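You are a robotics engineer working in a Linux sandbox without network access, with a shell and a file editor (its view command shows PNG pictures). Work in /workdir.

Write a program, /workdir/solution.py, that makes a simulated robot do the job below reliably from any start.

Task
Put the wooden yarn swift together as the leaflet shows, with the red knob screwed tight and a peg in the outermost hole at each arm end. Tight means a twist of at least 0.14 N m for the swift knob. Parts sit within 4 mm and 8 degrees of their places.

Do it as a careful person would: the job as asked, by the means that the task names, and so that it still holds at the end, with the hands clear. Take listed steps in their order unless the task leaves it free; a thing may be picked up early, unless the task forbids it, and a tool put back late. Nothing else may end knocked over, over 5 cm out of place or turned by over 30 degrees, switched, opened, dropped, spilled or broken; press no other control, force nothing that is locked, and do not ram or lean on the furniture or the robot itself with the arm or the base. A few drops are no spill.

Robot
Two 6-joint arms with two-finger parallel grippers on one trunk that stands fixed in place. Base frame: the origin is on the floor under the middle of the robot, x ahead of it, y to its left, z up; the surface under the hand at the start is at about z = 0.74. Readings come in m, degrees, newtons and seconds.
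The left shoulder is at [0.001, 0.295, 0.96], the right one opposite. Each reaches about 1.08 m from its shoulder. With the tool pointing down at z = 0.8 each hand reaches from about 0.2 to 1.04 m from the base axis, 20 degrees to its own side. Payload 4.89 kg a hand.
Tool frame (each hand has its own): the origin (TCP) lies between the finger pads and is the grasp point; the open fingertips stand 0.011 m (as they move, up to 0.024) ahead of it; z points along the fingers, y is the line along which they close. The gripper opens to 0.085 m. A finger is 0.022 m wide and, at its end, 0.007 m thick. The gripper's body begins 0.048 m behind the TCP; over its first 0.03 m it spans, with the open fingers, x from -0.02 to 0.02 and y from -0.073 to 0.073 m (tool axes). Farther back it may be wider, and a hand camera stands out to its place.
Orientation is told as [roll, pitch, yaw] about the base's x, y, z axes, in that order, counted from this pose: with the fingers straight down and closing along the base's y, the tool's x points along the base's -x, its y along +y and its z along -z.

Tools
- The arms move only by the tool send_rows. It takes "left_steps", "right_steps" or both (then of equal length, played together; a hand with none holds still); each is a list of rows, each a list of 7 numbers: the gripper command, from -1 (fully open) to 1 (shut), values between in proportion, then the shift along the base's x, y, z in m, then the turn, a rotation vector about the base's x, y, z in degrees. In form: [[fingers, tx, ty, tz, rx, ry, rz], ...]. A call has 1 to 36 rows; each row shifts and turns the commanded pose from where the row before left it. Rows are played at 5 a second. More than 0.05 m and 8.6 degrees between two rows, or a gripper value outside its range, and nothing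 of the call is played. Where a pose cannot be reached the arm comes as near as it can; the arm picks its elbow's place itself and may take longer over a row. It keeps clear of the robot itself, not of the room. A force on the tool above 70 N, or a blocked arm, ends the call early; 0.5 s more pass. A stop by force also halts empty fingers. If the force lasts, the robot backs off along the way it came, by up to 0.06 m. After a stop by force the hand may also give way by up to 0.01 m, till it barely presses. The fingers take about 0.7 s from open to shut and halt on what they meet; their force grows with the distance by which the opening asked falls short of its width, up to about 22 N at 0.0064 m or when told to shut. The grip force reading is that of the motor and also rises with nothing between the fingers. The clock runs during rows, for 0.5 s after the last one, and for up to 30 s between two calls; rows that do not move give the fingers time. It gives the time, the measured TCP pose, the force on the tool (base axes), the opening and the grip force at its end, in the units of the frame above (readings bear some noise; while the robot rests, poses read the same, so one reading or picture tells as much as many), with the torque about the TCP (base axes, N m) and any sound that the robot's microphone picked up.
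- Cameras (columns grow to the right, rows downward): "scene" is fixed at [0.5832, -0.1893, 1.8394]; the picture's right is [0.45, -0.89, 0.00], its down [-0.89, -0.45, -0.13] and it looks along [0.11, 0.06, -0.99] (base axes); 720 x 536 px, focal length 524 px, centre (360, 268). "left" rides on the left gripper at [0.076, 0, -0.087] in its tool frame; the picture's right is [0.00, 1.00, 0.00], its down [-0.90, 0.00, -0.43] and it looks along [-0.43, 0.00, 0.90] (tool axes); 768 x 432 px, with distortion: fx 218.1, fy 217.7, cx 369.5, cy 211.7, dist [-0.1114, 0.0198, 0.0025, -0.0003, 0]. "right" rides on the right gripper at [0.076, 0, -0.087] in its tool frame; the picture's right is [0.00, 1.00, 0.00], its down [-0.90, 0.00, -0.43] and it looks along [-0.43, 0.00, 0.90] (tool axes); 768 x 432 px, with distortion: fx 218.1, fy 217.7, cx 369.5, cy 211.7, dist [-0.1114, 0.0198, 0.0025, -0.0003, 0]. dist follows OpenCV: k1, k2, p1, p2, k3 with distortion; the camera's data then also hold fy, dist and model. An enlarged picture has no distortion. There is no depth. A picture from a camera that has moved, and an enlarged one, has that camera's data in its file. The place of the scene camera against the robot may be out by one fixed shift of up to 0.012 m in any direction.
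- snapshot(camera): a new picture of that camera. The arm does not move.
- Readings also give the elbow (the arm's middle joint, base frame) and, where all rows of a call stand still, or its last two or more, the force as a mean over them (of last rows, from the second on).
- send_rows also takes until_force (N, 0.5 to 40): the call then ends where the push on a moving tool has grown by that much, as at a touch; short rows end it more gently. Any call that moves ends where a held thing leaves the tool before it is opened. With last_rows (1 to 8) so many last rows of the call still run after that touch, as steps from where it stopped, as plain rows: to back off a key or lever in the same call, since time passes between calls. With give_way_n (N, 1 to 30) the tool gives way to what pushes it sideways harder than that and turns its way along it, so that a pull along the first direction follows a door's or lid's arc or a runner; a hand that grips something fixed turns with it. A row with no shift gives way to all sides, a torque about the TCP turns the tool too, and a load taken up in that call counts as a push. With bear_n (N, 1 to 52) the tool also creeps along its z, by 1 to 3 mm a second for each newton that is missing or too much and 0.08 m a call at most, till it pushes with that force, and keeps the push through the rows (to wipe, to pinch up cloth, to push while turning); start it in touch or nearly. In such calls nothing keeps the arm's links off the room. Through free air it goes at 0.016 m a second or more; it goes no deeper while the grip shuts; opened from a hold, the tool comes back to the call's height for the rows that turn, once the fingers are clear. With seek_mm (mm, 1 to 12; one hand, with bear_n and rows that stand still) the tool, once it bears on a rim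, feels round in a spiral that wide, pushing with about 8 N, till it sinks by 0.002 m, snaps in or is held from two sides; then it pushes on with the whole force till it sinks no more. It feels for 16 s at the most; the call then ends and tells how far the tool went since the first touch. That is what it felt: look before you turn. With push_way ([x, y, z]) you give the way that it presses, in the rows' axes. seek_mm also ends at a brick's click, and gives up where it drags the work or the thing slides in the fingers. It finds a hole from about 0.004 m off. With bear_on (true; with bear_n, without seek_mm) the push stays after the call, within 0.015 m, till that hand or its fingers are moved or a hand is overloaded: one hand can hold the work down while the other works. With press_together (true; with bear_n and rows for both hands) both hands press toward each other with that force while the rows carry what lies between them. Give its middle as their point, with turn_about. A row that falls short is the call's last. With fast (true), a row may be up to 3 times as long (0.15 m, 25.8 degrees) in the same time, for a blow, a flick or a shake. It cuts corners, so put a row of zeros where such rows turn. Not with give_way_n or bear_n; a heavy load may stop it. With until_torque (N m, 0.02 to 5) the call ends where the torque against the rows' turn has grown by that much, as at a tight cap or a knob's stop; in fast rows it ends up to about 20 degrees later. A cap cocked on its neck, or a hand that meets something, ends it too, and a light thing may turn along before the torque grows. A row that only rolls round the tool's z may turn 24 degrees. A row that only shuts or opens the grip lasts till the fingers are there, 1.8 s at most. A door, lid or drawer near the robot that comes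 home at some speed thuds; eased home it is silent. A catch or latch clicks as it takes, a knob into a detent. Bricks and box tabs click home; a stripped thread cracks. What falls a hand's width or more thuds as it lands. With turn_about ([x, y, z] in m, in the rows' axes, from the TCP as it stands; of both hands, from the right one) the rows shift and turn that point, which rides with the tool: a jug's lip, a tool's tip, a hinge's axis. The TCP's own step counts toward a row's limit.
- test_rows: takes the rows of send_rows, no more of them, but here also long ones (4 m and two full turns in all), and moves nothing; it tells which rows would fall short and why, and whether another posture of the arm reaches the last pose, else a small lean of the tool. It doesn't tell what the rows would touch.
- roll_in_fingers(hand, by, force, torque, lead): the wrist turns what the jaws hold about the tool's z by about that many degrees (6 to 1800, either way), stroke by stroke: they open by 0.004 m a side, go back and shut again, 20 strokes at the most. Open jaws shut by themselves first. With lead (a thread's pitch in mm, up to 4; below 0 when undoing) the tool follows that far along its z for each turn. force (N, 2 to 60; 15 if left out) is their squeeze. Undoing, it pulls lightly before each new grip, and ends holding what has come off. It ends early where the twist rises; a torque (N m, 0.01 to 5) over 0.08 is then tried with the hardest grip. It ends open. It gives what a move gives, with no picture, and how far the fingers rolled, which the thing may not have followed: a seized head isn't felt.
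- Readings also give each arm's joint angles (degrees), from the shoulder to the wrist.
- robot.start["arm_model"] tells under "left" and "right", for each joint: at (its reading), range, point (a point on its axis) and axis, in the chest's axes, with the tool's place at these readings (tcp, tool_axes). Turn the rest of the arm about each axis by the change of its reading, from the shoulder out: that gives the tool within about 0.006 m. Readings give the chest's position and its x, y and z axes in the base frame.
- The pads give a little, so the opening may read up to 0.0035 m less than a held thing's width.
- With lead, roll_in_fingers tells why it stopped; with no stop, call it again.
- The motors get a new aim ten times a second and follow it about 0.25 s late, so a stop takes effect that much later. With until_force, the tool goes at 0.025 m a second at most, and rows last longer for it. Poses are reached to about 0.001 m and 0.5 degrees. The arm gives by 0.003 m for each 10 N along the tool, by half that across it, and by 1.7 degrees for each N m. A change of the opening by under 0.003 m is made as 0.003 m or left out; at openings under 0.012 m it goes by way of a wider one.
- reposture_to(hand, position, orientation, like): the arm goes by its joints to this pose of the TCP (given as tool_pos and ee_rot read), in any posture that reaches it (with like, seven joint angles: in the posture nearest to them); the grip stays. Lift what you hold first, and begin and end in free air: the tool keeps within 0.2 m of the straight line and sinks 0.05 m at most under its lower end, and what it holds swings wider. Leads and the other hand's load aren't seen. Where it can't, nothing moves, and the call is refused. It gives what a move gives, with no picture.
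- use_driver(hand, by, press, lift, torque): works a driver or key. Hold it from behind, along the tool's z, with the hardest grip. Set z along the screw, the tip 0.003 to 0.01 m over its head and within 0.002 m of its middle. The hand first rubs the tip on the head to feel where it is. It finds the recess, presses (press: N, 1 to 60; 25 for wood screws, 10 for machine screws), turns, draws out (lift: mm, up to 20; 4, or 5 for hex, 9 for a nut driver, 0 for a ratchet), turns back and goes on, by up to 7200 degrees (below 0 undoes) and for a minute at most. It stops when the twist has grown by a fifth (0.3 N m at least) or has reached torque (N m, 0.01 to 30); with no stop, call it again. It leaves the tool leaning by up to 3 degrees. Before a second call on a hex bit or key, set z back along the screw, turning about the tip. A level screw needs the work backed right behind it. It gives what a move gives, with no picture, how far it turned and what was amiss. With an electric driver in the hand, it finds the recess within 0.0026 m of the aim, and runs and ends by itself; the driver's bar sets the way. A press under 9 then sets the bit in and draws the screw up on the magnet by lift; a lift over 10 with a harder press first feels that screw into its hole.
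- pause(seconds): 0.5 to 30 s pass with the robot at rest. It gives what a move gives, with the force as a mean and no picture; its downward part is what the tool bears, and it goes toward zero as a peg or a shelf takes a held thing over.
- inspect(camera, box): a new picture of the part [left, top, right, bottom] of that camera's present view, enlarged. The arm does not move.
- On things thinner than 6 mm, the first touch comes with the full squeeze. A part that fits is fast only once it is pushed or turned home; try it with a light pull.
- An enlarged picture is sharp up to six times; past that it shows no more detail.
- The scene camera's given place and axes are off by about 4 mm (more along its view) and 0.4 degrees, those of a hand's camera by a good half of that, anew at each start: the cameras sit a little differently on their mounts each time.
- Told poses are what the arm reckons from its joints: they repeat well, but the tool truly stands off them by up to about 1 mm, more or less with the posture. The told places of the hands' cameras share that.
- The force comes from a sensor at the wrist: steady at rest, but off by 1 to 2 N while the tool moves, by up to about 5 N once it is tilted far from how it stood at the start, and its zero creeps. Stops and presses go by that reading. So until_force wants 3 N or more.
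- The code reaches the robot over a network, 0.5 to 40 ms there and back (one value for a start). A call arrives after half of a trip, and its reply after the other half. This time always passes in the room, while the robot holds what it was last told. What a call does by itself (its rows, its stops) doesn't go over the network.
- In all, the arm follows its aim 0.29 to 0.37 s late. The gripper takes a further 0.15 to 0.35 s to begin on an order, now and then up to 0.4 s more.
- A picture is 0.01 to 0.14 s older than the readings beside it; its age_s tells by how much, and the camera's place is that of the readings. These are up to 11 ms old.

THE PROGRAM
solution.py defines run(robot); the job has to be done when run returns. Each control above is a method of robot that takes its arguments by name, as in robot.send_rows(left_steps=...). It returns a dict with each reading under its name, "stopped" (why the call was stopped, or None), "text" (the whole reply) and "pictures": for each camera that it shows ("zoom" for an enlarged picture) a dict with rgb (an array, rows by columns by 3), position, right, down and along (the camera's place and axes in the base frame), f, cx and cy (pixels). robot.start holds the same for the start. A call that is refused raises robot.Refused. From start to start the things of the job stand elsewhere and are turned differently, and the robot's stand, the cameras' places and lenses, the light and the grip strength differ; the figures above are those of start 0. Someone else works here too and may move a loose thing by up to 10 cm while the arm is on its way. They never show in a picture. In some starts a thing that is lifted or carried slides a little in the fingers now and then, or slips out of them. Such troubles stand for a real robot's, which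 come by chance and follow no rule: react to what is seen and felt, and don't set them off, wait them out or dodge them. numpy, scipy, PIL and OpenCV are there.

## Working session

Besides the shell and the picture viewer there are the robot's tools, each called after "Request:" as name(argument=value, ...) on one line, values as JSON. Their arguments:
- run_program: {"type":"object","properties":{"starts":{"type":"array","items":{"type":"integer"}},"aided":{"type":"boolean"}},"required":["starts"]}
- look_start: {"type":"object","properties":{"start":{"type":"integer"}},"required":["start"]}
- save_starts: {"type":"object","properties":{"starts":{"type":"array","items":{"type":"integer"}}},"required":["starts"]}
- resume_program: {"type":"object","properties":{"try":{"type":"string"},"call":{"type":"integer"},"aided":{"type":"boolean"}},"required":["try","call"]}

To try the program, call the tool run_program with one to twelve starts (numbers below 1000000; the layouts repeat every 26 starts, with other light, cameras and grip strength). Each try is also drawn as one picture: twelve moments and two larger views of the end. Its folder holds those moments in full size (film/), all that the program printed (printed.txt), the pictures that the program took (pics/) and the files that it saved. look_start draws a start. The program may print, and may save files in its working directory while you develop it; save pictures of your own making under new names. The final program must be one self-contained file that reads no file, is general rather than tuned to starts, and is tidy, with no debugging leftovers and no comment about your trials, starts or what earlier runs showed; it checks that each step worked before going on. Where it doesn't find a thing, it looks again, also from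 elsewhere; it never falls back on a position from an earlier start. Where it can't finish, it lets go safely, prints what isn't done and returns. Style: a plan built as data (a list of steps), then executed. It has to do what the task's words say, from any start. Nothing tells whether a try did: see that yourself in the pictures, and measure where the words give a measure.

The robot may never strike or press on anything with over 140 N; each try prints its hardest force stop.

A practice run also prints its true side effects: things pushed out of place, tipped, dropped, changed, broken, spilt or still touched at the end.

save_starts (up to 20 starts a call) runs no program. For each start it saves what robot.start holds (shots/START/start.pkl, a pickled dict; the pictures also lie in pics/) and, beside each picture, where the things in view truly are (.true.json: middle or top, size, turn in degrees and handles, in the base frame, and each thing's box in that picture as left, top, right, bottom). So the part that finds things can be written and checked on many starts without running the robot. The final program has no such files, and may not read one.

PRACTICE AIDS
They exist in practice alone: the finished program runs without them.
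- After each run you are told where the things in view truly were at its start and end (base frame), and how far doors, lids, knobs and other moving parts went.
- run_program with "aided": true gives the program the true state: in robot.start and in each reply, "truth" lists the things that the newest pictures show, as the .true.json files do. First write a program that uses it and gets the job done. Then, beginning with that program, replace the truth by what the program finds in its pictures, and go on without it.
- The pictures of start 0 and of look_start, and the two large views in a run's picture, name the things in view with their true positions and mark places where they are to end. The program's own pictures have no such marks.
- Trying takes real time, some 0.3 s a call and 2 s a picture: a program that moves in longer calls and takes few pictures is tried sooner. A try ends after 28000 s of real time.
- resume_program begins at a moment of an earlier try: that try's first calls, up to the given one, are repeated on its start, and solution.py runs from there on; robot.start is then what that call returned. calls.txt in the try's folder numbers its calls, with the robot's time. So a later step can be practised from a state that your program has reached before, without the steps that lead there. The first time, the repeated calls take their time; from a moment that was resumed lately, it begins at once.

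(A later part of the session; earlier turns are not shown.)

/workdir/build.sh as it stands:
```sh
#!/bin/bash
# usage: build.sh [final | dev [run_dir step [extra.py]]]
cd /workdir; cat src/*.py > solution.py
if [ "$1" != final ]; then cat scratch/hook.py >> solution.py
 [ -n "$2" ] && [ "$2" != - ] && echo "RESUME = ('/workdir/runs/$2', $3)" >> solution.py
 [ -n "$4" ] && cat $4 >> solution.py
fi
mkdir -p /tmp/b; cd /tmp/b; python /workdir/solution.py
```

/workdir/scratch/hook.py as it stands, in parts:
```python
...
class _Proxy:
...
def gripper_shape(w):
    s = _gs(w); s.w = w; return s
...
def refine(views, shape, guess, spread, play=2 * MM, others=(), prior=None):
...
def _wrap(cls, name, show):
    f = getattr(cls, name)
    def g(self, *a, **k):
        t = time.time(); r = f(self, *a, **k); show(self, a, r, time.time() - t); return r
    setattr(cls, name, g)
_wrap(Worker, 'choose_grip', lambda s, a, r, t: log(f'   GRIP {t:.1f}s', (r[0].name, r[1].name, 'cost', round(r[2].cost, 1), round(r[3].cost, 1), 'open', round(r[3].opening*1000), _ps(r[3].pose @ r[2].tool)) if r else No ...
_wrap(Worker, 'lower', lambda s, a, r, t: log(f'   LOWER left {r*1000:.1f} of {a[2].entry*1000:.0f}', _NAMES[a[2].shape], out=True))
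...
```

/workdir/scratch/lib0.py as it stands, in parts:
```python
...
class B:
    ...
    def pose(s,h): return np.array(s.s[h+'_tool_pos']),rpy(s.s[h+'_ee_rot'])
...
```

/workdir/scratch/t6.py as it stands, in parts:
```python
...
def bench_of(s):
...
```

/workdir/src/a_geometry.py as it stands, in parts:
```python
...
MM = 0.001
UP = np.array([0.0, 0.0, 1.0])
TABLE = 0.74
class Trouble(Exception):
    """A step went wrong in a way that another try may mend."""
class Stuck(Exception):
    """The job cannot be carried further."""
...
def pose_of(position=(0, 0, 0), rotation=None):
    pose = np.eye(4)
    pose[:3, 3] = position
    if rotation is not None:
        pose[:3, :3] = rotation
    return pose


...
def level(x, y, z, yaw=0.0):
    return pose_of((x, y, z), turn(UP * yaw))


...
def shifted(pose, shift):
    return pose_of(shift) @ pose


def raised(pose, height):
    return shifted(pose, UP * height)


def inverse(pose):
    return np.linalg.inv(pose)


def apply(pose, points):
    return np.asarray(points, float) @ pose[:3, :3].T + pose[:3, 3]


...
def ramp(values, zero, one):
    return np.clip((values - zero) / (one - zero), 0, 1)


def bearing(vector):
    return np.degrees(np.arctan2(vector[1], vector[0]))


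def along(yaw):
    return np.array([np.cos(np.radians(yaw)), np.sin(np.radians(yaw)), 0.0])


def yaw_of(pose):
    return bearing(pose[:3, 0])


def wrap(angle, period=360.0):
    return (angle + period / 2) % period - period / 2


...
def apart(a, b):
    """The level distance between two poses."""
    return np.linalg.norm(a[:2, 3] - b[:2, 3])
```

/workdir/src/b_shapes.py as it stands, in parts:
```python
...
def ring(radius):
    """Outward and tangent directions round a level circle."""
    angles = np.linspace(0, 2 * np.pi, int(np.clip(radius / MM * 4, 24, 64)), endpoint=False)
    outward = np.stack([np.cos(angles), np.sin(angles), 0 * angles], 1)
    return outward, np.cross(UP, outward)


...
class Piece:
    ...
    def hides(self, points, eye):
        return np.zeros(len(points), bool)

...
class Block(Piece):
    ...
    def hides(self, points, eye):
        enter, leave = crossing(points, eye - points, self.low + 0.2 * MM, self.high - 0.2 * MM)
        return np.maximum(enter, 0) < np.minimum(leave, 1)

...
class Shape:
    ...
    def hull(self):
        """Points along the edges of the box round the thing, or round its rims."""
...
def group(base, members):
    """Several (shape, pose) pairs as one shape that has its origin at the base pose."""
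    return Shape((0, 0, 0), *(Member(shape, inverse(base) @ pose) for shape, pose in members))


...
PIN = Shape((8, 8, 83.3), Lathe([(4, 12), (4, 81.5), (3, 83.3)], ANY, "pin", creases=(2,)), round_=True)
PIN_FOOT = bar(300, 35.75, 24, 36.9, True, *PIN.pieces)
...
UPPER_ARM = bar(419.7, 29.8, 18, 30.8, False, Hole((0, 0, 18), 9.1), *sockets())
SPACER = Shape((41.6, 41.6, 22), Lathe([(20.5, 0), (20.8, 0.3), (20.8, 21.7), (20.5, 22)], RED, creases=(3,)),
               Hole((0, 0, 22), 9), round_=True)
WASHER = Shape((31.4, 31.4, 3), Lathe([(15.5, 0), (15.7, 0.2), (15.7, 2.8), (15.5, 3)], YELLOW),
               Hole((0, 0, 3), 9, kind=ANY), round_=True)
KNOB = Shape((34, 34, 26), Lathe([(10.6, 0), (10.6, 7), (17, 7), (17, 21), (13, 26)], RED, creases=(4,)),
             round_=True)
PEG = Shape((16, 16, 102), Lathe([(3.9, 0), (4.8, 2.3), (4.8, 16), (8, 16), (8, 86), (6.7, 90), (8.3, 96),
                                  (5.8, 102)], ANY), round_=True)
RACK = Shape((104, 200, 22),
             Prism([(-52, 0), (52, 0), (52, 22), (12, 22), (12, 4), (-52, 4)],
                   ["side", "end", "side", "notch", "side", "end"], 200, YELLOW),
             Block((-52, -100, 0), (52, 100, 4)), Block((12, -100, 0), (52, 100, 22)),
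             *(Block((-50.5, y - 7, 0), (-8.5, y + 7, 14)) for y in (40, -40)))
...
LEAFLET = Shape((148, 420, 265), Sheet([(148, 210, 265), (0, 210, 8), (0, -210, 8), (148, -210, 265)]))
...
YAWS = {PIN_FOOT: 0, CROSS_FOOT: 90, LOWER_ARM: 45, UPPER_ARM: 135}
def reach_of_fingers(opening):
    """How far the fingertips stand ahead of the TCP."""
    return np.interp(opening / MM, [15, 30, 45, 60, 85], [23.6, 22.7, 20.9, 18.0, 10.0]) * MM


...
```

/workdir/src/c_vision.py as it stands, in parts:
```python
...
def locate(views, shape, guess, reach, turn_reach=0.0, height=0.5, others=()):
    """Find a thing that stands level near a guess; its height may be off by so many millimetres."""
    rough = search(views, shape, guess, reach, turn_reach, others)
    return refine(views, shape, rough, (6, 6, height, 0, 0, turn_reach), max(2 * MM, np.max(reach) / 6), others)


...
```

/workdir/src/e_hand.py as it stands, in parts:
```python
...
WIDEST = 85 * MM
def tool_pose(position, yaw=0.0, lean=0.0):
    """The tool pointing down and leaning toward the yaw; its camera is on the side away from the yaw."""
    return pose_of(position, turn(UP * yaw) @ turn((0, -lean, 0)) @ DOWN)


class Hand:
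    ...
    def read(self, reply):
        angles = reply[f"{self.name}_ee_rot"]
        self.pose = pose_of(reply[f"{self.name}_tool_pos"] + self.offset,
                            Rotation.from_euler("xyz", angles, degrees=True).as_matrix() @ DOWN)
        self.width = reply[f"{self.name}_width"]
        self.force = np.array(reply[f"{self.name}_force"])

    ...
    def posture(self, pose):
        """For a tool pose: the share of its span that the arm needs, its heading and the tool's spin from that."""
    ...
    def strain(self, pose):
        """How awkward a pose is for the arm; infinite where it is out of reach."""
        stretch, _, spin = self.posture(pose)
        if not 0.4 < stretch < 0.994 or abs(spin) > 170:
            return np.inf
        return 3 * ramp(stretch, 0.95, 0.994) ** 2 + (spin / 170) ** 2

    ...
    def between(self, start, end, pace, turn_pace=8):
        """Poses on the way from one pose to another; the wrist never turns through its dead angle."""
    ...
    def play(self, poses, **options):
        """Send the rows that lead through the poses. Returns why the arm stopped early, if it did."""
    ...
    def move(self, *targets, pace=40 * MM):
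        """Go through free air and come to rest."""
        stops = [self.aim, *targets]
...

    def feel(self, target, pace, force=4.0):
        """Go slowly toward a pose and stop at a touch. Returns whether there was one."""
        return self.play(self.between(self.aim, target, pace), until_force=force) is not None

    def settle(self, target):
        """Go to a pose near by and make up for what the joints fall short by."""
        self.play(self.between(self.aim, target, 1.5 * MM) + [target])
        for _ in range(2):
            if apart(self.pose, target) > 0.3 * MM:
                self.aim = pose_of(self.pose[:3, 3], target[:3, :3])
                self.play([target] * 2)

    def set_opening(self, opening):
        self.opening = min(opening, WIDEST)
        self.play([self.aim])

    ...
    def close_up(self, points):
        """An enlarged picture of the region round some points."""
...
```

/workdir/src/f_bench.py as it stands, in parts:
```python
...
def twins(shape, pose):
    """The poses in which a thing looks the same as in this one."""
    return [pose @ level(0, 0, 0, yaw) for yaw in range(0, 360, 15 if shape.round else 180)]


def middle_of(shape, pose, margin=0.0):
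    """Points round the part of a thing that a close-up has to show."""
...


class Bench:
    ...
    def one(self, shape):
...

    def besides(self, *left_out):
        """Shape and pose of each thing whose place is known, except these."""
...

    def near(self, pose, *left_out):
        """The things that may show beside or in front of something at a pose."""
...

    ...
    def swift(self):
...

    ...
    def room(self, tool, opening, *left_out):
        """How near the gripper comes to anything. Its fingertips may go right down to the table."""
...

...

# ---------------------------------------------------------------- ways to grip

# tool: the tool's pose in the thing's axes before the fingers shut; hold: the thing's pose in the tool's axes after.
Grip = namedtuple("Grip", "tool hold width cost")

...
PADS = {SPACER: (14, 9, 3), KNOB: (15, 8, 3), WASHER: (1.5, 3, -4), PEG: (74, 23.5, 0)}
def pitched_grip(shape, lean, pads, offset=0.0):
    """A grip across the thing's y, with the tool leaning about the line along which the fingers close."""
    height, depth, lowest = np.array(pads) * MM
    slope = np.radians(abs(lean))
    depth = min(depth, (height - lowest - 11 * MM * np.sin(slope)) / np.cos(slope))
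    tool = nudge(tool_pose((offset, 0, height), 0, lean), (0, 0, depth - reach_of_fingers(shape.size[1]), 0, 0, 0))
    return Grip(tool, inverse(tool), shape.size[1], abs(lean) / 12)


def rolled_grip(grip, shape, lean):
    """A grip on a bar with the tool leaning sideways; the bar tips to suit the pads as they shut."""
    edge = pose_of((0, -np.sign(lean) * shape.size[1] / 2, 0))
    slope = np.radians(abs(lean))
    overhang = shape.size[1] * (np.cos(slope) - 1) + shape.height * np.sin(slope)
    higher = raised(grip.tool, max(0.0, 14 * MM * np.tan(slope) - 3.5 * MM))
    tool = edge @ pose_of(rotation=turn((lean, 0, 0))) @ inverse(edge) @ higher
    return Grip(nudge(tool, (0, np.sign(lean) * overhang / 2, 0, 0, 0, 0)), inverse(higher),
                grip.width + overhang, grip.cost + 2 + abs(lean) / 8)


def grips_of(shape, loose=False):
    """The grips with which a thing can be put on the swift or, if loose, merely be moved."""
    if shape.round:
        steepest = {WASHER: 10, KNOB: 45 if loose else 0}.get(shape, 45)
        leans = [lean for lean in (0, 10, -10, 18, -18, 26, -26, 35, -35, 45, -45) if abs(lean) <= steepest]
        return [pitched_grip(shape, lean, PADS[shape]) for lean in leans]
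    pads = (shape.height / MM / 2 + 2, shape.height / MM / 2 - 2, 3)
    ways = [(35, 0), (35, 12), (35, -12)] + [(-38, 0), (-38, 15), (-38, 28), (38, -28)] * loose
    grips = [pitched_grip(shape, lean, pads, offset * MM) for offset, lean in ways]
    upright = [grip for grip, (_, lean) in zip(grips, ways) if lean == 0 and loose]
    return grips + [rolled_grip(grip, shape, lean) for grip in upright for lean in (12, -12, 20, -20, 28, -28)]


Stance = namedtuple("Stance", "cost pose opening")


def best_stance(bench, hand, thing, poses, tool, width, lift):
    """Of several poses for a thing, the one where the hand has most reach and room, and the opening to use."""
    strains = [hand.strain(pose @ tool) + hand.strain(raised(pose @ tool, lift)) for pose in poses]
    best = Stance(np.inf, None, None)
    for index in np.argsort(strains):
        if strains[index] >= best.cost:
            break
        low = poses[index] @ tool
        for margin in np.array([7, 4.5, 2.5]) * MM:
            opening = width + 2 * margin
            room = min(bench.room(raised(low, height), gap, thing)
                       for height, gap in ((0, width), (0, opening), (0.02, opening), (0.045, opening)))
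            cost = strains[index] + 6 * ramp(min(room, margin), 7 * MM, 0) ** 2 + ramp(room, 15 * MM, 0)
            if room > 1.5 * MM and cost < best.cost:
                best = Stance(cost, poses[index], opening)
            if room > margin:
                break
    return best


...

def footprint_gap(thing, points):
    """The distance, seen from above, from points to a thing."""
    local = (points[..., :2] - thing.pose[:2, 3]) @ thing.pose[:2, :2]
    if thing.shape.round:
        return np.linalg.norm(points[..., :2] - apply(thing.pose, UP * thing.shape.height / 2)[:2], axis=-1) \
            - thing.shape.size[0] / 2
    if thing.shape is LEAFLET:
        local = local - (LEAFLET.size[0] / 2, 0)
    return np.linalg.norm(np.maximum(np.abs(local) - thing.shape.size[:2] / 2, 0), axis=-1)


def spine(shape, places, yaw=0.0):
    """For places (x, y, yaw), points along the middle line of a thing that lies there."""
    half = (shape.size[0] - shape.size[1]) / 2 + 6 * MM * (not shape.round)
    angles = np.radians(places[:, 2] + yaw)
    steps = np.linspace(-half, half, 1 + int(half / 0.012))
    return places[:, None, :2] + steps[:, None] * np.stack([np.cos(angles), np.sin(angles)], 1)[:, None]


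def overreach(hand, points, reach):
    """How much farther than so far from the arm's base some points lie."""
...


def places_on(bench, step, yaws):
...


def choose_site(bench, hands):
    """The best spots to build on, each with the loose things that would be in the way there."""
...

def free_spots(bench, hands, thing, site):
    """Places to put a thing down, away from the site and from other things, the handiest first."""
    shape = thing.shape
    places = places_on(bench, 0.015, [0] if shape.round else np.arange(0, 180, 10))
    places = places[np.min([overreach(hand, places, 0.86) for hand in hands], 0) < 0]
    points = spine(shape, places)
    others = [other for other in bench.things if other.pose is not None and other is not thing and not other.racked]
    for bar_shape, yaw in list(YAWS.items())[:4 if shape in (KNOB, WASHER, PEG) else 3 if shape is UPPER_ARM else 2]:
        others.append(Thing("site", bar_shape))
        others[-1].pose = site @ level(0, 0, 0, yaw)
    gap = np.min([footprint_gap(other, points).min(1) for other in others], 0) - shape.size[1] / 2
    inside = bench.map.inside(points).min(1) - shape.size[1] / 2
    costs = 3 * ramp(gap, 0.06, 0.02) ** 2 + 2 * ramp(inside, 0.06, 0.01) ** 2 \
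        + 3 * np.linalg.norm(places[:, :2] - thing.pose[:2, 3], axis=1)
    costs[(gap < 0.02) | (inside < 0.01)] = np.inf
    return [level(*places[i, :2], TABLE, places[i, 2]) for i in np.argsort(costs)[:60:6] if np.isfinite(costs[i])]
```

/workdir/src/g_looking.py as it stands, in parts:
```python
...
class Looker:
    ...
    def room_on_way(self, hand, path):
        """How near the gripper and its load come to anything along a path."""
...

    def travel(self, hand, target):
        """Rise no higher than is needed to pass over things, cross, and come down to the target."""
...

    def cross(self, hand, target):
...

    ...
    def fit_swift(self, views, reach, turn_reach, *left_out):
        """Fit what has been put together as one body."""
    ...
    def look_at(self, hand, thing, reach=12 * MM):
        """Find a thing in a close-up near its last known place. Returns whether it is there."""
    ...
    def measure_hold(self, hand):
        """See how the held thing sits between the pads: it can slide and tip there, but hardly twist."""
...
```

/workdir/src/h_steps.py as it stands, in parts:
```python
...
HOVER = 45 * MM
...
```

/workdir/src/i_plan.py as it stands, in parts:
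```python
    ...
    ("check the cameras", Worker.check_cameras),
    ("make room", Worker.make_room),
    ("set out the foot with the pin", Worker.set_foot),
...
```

```bash
cd /workdir && cat > scratch/ed.py <<'EOF'
def sub(f,*pairs):
    s=open('/workdir/src/'+f).read()
    for a,b in pairs:
        assert a in s,(f,a)
        s=s.replace(a,b)
    open('/workdir/src/'+f,'w').write(s)
def cut(f,start,end,new):
    s=open('/workdir/src/'+f).read()
    a=s.index(start); b=s.index(end,a+1) if end else len(s)
    open('/workdir/src/'+f,'w').write(s[:a]+new+s[b:])
EOF
python - <<'EOF'
exec(open('scratch/ed.py').read())
cut('e_hand.py','    def settle','    def set_opening','''    def settle(self, target, point=(0, 0, 0), play=0.35 * MM):
        """Put a point of the tool right where a pose has it. Coming from one side makes the joints' friction repeat."""
        aside = UP * 5 * MM + along(self.posture(target)[1] + 90) * 2.5 * MM
        for gain in (1, 1, 0.7, 0.6, 0.5, 0.5):
            self.aim = shifted(self.aim, gain * (apply(self.pose, point) - apply(self.aim, point)))
            self.play([shifted(target, aside * share) for share in (1, 1, 1, 0.5, 0, 0)])
            if np.linalg.norm((apply(self.pose, point) - apply(target, point))[:2]) < play:
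                break
        self.aim = raised(self.aim, (self.pose - self.aim)[2, 3])

''')
cut('e_hand.py','    def feel','    def settle','''    def sink(self, height, pace, force=4.0):
        """Go slowly straight down until the TCP is at a height, or to a touch. Returns whether there was one."""
        target = raised(self.aim, height - self.aim[2, 3])
        return self.play(self.between(self.aim, target, pace), until_force=force) is not None

''')
cut('f_bench.py','def rolled_grip','Stance =','''def grips_of(shape, loose=False):
    """The grips with which a thing can be put on the swift or, if loose, merely be moved."""
    if shape.round:
        steepest = {WASHER: 10, KNOB: 35 if loose else 0}.get(shape, 35)
        leans = [lean for lean in (0, 10, -10, 18, -18, 26, -26, 35, -35) if abs(lean) <= steepest]
        return [pitched_grip(shape, lean, PADS[shape]) for lean in leans]
    pads = (shape.height / MM / 2 + 2, shape.height / MM / 2 - 2, 3)
    ways = [(35, 0), (35, 12), (35, -12)] + [(-38, 0), (-38, 15), (-38, 28), (38, -28)] * loose
    return [pitched_grip(shape, lean, pads, offset * MM) for offset, lean in ways]


def presses_on(shape):
    """Ways to set both fingertips on top of a thing, so as to slide it."""
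    opening = 12 * MM if shape.round else 60 * MM
    for lean, twist in itertools.product((0, 18, 32, -32, -45, -55), (0, 12, -12)):
        tool = tool_pose((0, 0, 0), 90 + twist, lean)
        corner = apply(tool, (np.sign(lean) * 11 * MM, 0, reach_of_fingers(opening) + MM))
        yield Grip(shifted(tool, UP * shape.height - corner), None, opening, abs(lean) / 20 + abs(twist) / 12)


''')
sub('f_bench.py',("def best_stance(bench, hand, thing, poses, tool, width, lift):","def best_stance(bench, hand, thing, poses, tool, width, lift=HOVER):"),
("# ---------------------------------------------------------------- ways to grip\n","# ---------------------------------------------------------------- ways to grip\n\nHOVER = 45 * MM\n"),
("range(0, 360, 15 if shape.round else 180)","range(0, 360, 10 if shape.round else 180)"))
cut('f_bench.py','def free_spots','zzz' if 0 else None,'''def outline_at(site, thing):
    """The bars of the swift that a loose thing has to keep out of the way of."""
    count = 4 if thing.shape in (KNOB, WASHER, PEG) else 3 if thing.shape is UPPER_ARM else 2
    return [(shape, site @ level(0, 0, 0, yaw)) for shape, yaw in list(YAWS.items())[:count]]


def free_spots(bench, hands, thing, kept_free):
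    """Places to put a thing down, away from other things and from what is kept free, the handiest first."""
    shape = thing.shape
    places = places_on(bench, 0.015, [0] if shape.round else np.arange(0, 180, 10))
    places = places[np.min([overreach(hand, places, 0.86) for hand in hands], 0) < 0]
    points = spine(shape, places)
    gap = np.min([footprint_gap(*other, points).min(1) for other in bench.besides(thing) + kept_free], 0) - shape.size[1] / 2
    inside = bench.map.inside(points).min(1) - shape.size[1] / 2
    costs = 3 * ramp(gap, 0.06, 0.02) ** 2 + 2 * ramp(inside, 0.06, 0.01) ** 2 \\
        + 3 * np.linalg.norm(places[:, :2] - thing.pose[:2, 3], axis=1)
    costs[(gap < 0.02) | (inside < 0.01)] = np.inf
    return [level(*places[i, :2], TABLE, places[i, 2]) for i in np.argsort(costs)[:60:6] if np.isfinite(costs[i])]


def slides_of(bench, hands, thing):
    """Straight shifts that bring a far thing near, the best first, each with the things that lie in its way."""
    shape, found = thing.shape, []
    for way, length in itertools.product(range(100, 270, 10), np.arange(0.02, 0.25, 0.01)):
        places = np.array([[*(thing.pose[:3, 3] + along(way) * step)[:2], yaw_of(thing.pose)]
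                           for step in np.arange(0.01, length + MM, 0.01)])
        far = min(overreach(hand, places[-1], 0.89) for hand in hands)
        if far < 0.025:
            gaps = {other: footprint_gap(other.shape, other.pose, spine(shape, places)).min() - shape.size[1] / 2
                    for other in bench.things if other.pose is not None and other is not thing and not other.racked}
            blockers = [other for other, gap in gaps.items() if gap < 8 * MM]
            if not any(other.seated or other.shape in (RACK, LEAFLET) for other in blockers):
                crowding = sum(ramp(gap, 0.03, 8 * MM) for gap in gaps.values())
                found.append((10 * length + ramp(far, 0, 0.025) + crowding + 2 * len(blockers), along(way) * length, blockers))
    return [entry[1:] for entry in sorted(found, key=lambda entry: entry[0])]
''')
cut('f_bench.py','def footprint_gap','def spine','''def footprint_gap(shape, pose, points):
    """The distance, seen from above, from points to a thing."""
    if shape.round:
        return np.linalg.norm(points[..., :2] - apply(pose, UP * shape.height / 2)[:2], axis=-1) - shape.size[0] / 2
    local = (points[..., :2] - pose[:2, 3]) @ pose[:2, :2]
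    if shape is LEAFLET:
        local = local - (LEAFLET.size[0] / 2, 0)
    return np.linalg.norm(np.maximum(np.abs(local) - shape.size[:2] / 2, 0), axis=-1)


''')
sub('f_bench.py',("footprint_gap(thing, points)","footprint_gap(thing.shape, thing.pose, points)"))
EOF
cat > scratch/t10.py <<'EOF'
exec(open('/workdir/scratch/t6.py').read().split("if __name__=='__main__':\n  for s")[0])
def pick(b,hands,t,loose):
    return min(g.cost+best_stance(b,h,t,twins(t.shape,t.pose),g.tool,g.width).cost for g in grips_of(t.shape,loose) for h in hands)
for s in range(26):
    b,hands=bench_of(s)
    for t in b.things:
        if t.shape in (RACK,LEAFLET,PEG,WASHER): continue
        c,cl=pick(b,hands,t,False),pick(b,hands,t,True)
        if c>2.5:
            t0=time.time(); sl=slides_of(b,hands,t); 
            pr=min((g.cost+best_stance(b,h,t,twins(t.shape,t.pose),g.tool,g.width,0.025).cost,h.name) for g in presses_on(t.shape) for h in hands)
            old=t.pose; t.pose=shifted(old,sl[0][0]); c2=pick(b,hands,t,False); t.pose=old
            print(s,t.name,f'{c:.1f} {cl:.1f} slide',sl[0][0]*1000,[x.name for x in sl[0][1]],f'after {c2:.1f} press {pr[0]:.1f} {pr[1]} {time.time()-t0:.1f}s')
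EOF
python scratch/t10.py
```

```text
0 cross foot 4.4 3.4 slide [-37.59  13.68   0.  ] [] after 0.7 press 0.9 left 0.2s
1 cross foot inf inf slide [-68.94  57.85   0.  ] [] after 0.7 press 1.6 left 0.1s
2 spacer 2.9 2.9 slide [-112.76   41.04    0.  ] [] after 0.4 press 1.9 left 0.4s
3 cross foot inf inf slide [-64.28  76.6    0.  ] [] after 0.6 press 1.6 left 0.2s
4 cross foot inf inf slide [-86.6  50.    0. ] [] after 0.6 press 1.6 left 0.1s
6 cross foot inf inf slide [-60.62  35.     0.  ] [] after 0.5 press 1.1 left 0.2s
6 pin foot 4.1 4.1 slide [-17.32 -10.     0.  ] [] after 0.9 press 0.9 right 0.2s
7 spacer inf inf slide [-141.41  168.53    0.  ] [] after 0.1 press 7.3 left 0.3s
8 cross foot inf inf slide [-68.4  187.94   0.  ] [] after 0.9 press 1.7 left 0.1s
8 knob inf 0.8 slide [-19.28  22.98   0.  ] [] after 0.3 press 0.9 right 0.3s
9 cross foot inf inf slide [-95.   164.54   0.  ] [] after 1.8 press 8.3 left 0.1s
12 cross foot inf inf slide [-82.08 225.53   0.  ] [] after 1.1 press 4.2 left 0.1s
15 cross foot inf 6.5 slide [-45.96  38.57   0.  ] [] after 0.6 press 0.9 left 0.2s
16 cross foot 5.1 2.8 slide [-15.63  88.63   0.  ] [] after 1.2 press 1.6 left 0.3s
17 cross foot inf 6.7 slide [-38.3   32.14   0.  ] [] after 0.6 press 0.9 left 0.2s
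18 cross foot inf inf slide [-51.96  30.     0.  ] [] after 3.8 press 1.6 left 0.1s
19 cross foot 6.5 4.3 slide [-43.3  25.    0. ] [] after 0.7 press 0.9 left 0.2s
20 cross foot inf inf slide [-86.6  50.    0. ] [] after 0.6 press 1.6 left 0.1s
21 cross foot 3.6 3.3 slide [-5.21 29.54  0.  ] [] after 2.0 press 0.9 left 0.2s
23 cross foot inf inf slide [-37.59  13.68   0.  ] [] after 0.7 press 0.9 left 0.2s
```

```bash
cd /workdir && python - <<'EOF'
exec(open('scratch/ed.py').read())
open('src/h_steps.py','w').write('''

# ---------------------------------------------------------------- picking up and putting down

class Handler(Looker):
    """Moves loose things about on the table."""

    def __init__(self, robot):
        super().__init__(robot)
        self.site = None

    def stance_at(self, hand, thing, goal, hold):
        poses = twins(thing.shape, raised(goal, 5 * MM if thing.shape is WASHER else 0))
        lift = max(HOVER, TABLE + PIN.height + 15 * MM - goal[2, 3])
        return best_stance(self.bench, hand, thing, poses, inverse(hold), thing.shape.size[1], lift)

    def choose_grip(self, things, goal, loose):
        """The hand, thing and grip with which picking up and, if there is a goal, putting there go most easily."""
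        best, shape = (np.inf,), things[0].shape
        for grip in sorted(grips_of(shape, loose), key=lambda grip: grip.cost):
            for hand, thing in itertools.product(self.hands, things):
                if grip.cost >= best[0]:
                    break
                start = best_stance(self.bench, hand, thing, twins(shape, thing.pose), grip.tool, grip.width)
                cost = grip.cost + start.cost
                if cost < best[0] and goal is not None:
                    cost += self.stance_at(hand, thing, goal, inverse(grip.tool)).cost
                best = min(best, (cost, hand, thing, grip, start), key=lambda entry: entry[0])
        return best[1:]

    def approach(self, hand, thing, grip, stance, lift=HOVER):
        """Look at a thing from above it and line the fingers up. Returns the pose that they have to sink to."""
        twin = inverse(thing.pose) @ stance.pose
        hand.opening = max(stance.opening, thing.shape.size[1] + 30 * MM)
        self.travel(hand, raised(stance.pose @ grip.tool, lift))
        if not self.look_at(hand, thing):
            thing.racked = False
            raise Trouble(f"the {thing.name} is not where it was")
        thing.pose = level(*thing.pose[:2, 3], stance.pose[2, 3], yaw_of(thing.pose)) @ twin
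        hand.opening = stance.opening
        hand.settle(raised(thing.pose @ grip.tool, lift - 10 * MM), play=0.6 * MM)
        return thing.pose @ grip.tool

    def take(self, hand, thing, grip, stance):
        """Grip a thing and lift it clear."""
        if hand.sink(self.approach(hand, thing, grip, stance)[2, 3], 3.5 * MM, 5):
            raise Trouble(f"the fingers met something beside the {thing.name}")
        hand.set_opening(0.0)
        if abs(hand.width - grip.width) > 3 * MM:
            hand.set_opening(stance.opening)
            raise Trouble(f"the fingers did not close on the {thing.name} as they should")
        hand.held, thing.racked = thing, False
        hand.hold = inverse(raised(grip.tool, (hand.pose - thing.pose @ grip.tool)[2, 3]))
        hand.move(raised(hand.aim, (30 if thing.shape is PEG else 15) * MM), pace=8 * MM)

    def let_go(self, hand, opening):
        """Open the fingers and rise clear of what they held."""
        thing, hand.held = hand.held, None
        thing.pose = hand.pose @ hand.hold
        hand.set_opening(opening)
        hand.move(raised(hand.aim, HOVER), pace=10 * MM)

    def put_down(self, hand, spot):
        thing = hand.held
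        stance = self.stance_at(hand, thing, spot, hand.hold)
        self.travel(hand, raised(stance.pose, 35 * MM) @ inverse(hand.hold))
        self.measure_hold(hand)
        tool = stance.pose @ inverse(hand.hold)
        hand.move(raised(tool, 35 * MM))
        hand.sink(tool[2, 3] + 8 * MM, 4 * MM) or hand.sink(tool[2, 3] - 4 * MM, 1.5 * MM)
        if (hand.pose - tool)[2, 3] > 8 * MM:
            raise Trouble(f"something is in the way of the {thing.name}")
        self.let_go(hand, stance.opening)
        thing.pose = stance.pose
        if not self.look_at(hand, thing):
            raise Trouble(f"the {thing.name} does not lie as it should")

    def lay(self, thing, spots):
        """Move a thing to the first of some spots on the table that can be managed."""
        self.draw_near(thing)
        for spot in spots:
            way = self.choose_grip([thing], spot, loose=True)
            if way:
                self.take(*way)
                return self.put_down(way[0], spot)
        raise Trouble(f"there is no way to move the {thing.name}")

    def lay_aside(self, thing):
        self.lay(thing, free_spots(self.bench, self.hands, thing, outline_at(self.site, thing)))

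    def choose_slide(self, thing):
        """A shift that brings a far thing near, what is in its way, and the hand and press that can do it."""
        ways = [(hand, press, best_stance(self.bench, hand, thing, twins(thing.shape, thing.pose), press.tool,
                                          press.width, 25 * MM))
                for hand, press in itertools.product(self.hands, presses_on(thing.shape))]
        ways = sorted((way for way in ways if way[2].pose is not None), key=lambda way: way[1].cost + way[2].cost)
        for (shift, blockers), (hand, press, stance) in itertools.product(slides_of(self.bench, self.hands, thing), ways):
            path = [shifted(stance.pose, shift * share) @ press.tool for share in np.linspace(1, 0, 12)]
            if all(np.isfinite(hand.strain(pose)) and self.bench.room(pose, press.width, thing, *blockers) > 6 * MM
                   for pose in path):
                return shift, blockers, hand, press, stance._replace(opening=press.width)
        raise Trouble(f"the {thing.name} lies out of reach")

    def draw_near(self, thing):
        """If a thing lies too far off to grip well, slide it nearer with the fingertips on top of it."""
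        way = self.choose_grip([thing], None, loose=True)
        if way and way[2].cost + way[3].cost < 3 or min(overreach(hand, thing.pose[:3, 3], 0.9) for hand in self.hands) < 0:
            return
        shift, blockers, hand, press, stance = self.choose_slide(thing)
        lane = [(thing.shape, shifted(thing.pose, shift * share)) for share in np.linspace(0, 1, 8)]
        for blocker in blockers:
            self.lay(blocker, free_spots(self.bench, self.hands, blocker, lane))
        height = self.approach(hand, thing, press, stance, 25 * MM)[2, 3]
        if not hand.sink(height - 6 * MM, 1.5 * MM) or hand.pose[2, 3] > height + 6 * MM:
            raise Trouble(f"the fingertips missed the {thing.name}")
        hand.move(raised(hand.aim, -2.5 * MM), shifted(raised(hand.aim, -2.5 * MM), shift), pace=8 * MM)
        thing.pose, hand.opening = shifted(thing.pose, shift), WIDEST
        hand.move(raised(hand.aim, HOVER), pace=10 * MM)
        if not self.look_at(hand, thing, 20 * MM):
            raise Trouble(f"the {thing.name} did not slide along")


# ---------------------------------------------------------------- building

# Small sideways offsets with which a hole is tried, one after the other.
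TRIALS = np.array([(0, 0), (0, 0), (1.2, 0), (-1.2, 0), (0, 1.2), (0, -1.2)]) * MM


class Worker(Handler):
    """Puts the parts on the swift."""

    def place_of(self, seat):
        """Where a part belongs, by what has been put together so far."""
        carrier = self.bench.one(seat.on).pose
        return level(*apply(carrier, (seat.out, 0, 0))[:2], TABLE + seat.height, yaw_of(carrier) + seat.yaw)

    def take_for(self, seat):
        """Pick up a part for a seat. One that cannot be gripped suitably is first brought to a better spot."""
        things = [thing for thing in self.bench.things if thing.shape is seat.shape and not thing.seated]
        way = self.choose_grip(things, self.place_of(seat), loose=False)
        if not way:
            self.lay_aside(things[0])
            way = self.choose_grip(things, self.place_of(seat), loose=False)
        if not way:
            raise Trouble(f"the {things[0].name} cannot be gripped where it lies")
        self.take(*way)
        return way[0]

    def look_past_load(self, hand, tool, target):
        """Go near a tool pose, to where the camera sees a target point past the held thing."""
        marks = target + np.vstack([ring(9 * MM)[0][::4] * 9 * MM, UP * -8 * MM])
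        ahead = along(bearing(-tool[:3, 0]))
        for forward, sideways in ((0, 0), (45, 0), (0, 45), (0, -45), (45, 45), (45, -45), (25, 0), (-30, 55), (-30, -55)):
            pose = shifted(tool, (ahead * forward + np.cross(UP, ahead) * sideways) * MM)
            eye = (pose @ hand.camera)[:3, 3]
            hidden = gripper_shape(hand.width).hides(pose, marks, eye) | hand.held.shape.hides(pose @ hand.hold, marks, eye)
            if not hidden.any() and np.isfinite(hand.strain(pose)) and self.room_on_way(hand, [pose]) > 8 * MM:
                return self.travel(hand, pose)
        self.travel(hand, tool)

    def sight_pin(self, hand):
        """Fit the swift and then the tip of its pin to a close-up. Returns the pin's place."""
        foot = self.bench.one(PIN_FOOT)
        load = [(hand.held.shape, hand.pose @ hand.hold)]
        top = max(thing.pose[2, 3] + thing.shape.height for thing in self.bench.swift())
        view = hand.close_up(np.vstack([middle_of(SPACER, level(*foot.pose[:2, 3], top - SPACER.height), 20 * MM),
                                        apply(foot.pose, PIN.hull()[-8:] * (4, 4, 1))]))
        view.blockers += load
        if not self.fit_swift([view], 8 * MM, 3, hand.held):
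            raise Trouble("the swift is not where it was")
        others = [(thing.shape, thing.pose) for thing in self.bench.swift() if thing is not foot]
        fit = refine([view], PIN, foot.pose, (1, 1, 0.3, 0, 0, 0), 1.2 * MM, others)
        return view, (fit.pose if fit.score > 0.4 else foot.pose)[:2, 3]

    def sight_seat(self, hand, seat):
        """Where exactly the held part has to go, as the camera of its hand sees it."""
        carrier = self.bench.one(seat.on)
        if seat.shape is PEG:
            mouth = raised(self.place_of(seat), seat.entry)
            view = hand.close_up(middle_of(WASHER, mouth, 25 * MM))
            view.blockers.append((PEG, hand.pose @ hand.hold))
            end = pose_of((-seat.out, 0, 0))
            fit = locate([view], group(inverse(end), [(carrier.shape, np.eye(4))]), carrier.pose @ inverse(end),
                         8 * MM, 2, 1.0, self.bench.near(mouth, carrier, hand.held))
            if fit.score < 0.4:
                raise Trouble("the end of the arm is not where it was")
            return level(*fit.pose[:2, 3], TABLE + seat.height)
        view, pin = self.sight_pin(hand)
        if seat.shape is UPPER_ARM:
            fit = locate([view], carrier.shape, carrier.pose, 2 * MM, 6, 0.5, self.bench.near(carrier.pose, carrier, hand.held))
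            carrier.pose = fit.pose if fit.score > 0.35 else carrier.pose
        return level(*pin, TABLE + seat.height, yaw_of(self.place_of(seat)))

    def lower(self, hand, tool, seat):
        """Feel the held part down toward its seat, going on after a mere catch. Returns how far above it it rests."""
        for height, pace in ((seat.entry - 5 * MM, 1.2 * MM), (seat.notch + 4 * MM, 3 * MM), (-3 * MM, 1.2 * MM)):
            while (before := (hand.pose - tool)[2, 3]) > height and hand.sink(tool[2, 3] + height, pace):
                left = (hand.pose - tool)[2, 3]
                if not 2 * MM < left < min(before - MM, seat.entry - 1.5 * MM):
                    return left
        return (hand.pose - tool)[2, 3]

    def fit_on(self, hand, seat, depth):
        """Bring the held part over its seat and lower it by at least the depth. Returns the opening to let go with."""
        thing = hand.held
        for trial in TRIALS:
            stance = self.stance_at(hand, thing, self.place_of(seat), hand.hold)
            if stance.pose is None:
                raise Trouble(f"the {thing.name} sits badly in the fingers")
            yaw, clear = yaw_of(stance.pose), seat.entry + (22 if thing.shape is PEG else 14) * MM
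            goal = self.place_of(seat)
            goal = level(*goal[:3, 3], yaw)
            mouth = goal[:3, 3] + UP * (seat.entry + seat.notch)
            self.look_past_load(hand, raised(goal, clear + seat.notch) @ inverse(hand.hold), mouth)
            self.measure_hold(hand)
            seen = self.sight_seat(hand, seat)
            yaw += 0 if thing.shape.round else wrap(yaw_of(seen) - yaw, 180)
            tool = shifted(level(*seen[:3, 3], yaw), (*trial, 0)) @ inverse(hand.hold)
            hand.move(raised(tool, clear + seat.notch), pace=10 * MM)
            hand.settle(raised(tool, seat.entry + 4 * MM), apply(hand.hold, UP * seat.notch))
            if self.lower(hand, tool, seat) < seat.entry - depth:
                return stance.opening
            hand.move(raised(tool, clear + seat.notch), pace=6 * MM)
        raise Trouble(f"the {thing.name} does not go into its place")

    def confirm(self, hand, thing, seat):
        """Check with a close-up that a part sits in its seat."""
        place = self.place_of(seat)
        thing.pose = level(*place[:3, 3], yaw_of(place) + wrap(yaw_of(thing.pose) - yaw_of(place), 180))
        if not self.look_at(hand, thing, 3 * MM) or np.linalg.norm((thing.pose - place)[:3, 3]) > 3 * MM:
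            raise Trouble(f"the {thing.name} is not in its place")
        thing.pose, thing.seated = level(*thing.pose[:2, 3], place[2, 3], yaw_of(thing.pose)), True

    # ------------------------------------------------------------ the kinds of step

    def gather(self):
        """Bring the parts that lie too far off within reach."""
        for shape in (*YAWS, SPACER, KNOB):
            self.draw_near(self.bench.one(shape))

    def make_room(self):
        """Choose where to build and move aside what lies there."""
        for site, blockers in choose_site(self.bench, self.hands):
            if all(free_spots(self.bench, self.hands, thing, outline_at(site, thing)) for thing in blockers):
                self.site = site
                for thing in sorted(blockers, key=lambda thing: thing.shape.round):
                    self.lay_aside(thing)
                return
        raise Stuck("there is no room to build the swift")

    def set_foot(self):
        foot = self.bench.one(PIN_FOOT)
        if apart(foot.pose, self.site) > 5 * MM or abs(wrap(yaw_of(foot.pose) - yaw_of(self.site), 180)) > 3:
            self.lay(foot, [self.site])
        foot.seated = True

    def put_on(self, seat):
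        hand = self.take_for(seat)
        thing = hand.held
        self.let_go(hand, self.fit_on(hand, seat, seat.entry - 3.5 * MM))
        self.confirm(hand, thing, seat)
''')
sub('f_bench.py',('''# tool: the tool's pose in the thing's axes before the fingers shut; hold: the thing's pose in the tool's axes after.
Grip = namedtuple("Grip", "tool hold width cost")''','''# The tool's pose in the thing's axes, the opening of the fingers on it, and how awkward that is.
Grip = namedtuple("Grip", "tool width cost")'''),("Grip(tool, inverse(tool), shape","Grip(tool, shape"),("corner), None, opening","corner), opening"))
sub('i_plan.py',('    ("make room"','    ("gather the parts", Worker.gather),\n    ("make room"'))
s=open('scratch/hook.py').read()
s=s.replace("_wrap(Worker, 'choose_grip'","_wrap(Handler, 'choose_grip'")
open('scratch/hook.py','w').write(s)
EOF
./build.sh dev
```

```text
(no output)
```

Request:
run_program(starts=[4])

```text
start 4: the program ran to its end; ended at 95 s after 48 calls; force stops 0; side effects: none; picture: runs/023_start4/film.png
truly, at the start (base frame, m): 
truly, at the end (base frame, m): 
== 0 find the parts (call 0, t 0, real 0)
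== 1 check the cameras (call 12, t 5.3, real 19)
   CALIB [-1.1  0.1  3.1] [0.34, -0.17, -0.1] bar [638.6 114.9 741.2] yaw 88.8 sl 0.0 [0.78, 0.94, 0.78, 0.98, 0.86, 0.9]
   CALIB [-1.5 -2.6  4.7] [-0.15, -0.02, 0.12] bar [ 634.4 -350.   740. ] yaw 96.8 sl 0.0 [0.8, 0.92, 0.99, 0.9, 0.97, 0.96]
== 2 gather the parts (call 38, t 68.1, real 61)
Traceback (most recent call last):
  File "solution.py", line 1708, in run
    action(w, *details)
    ~~~~~~^^^^^^^^^^^^^
  File "solution.py", line 1551, in gather
    self.draw_near(self.bench.one(shape))
    ~~~~~~~~~~~~~~^^^^^^^^^^^^^^^^^^^^^^^
  File "solution.py", line 1432, in draw_near
    raise Trouble(f"the {thing.name} did not slide along")
<run_path>.Trouble: the cross foot did not slide along
```

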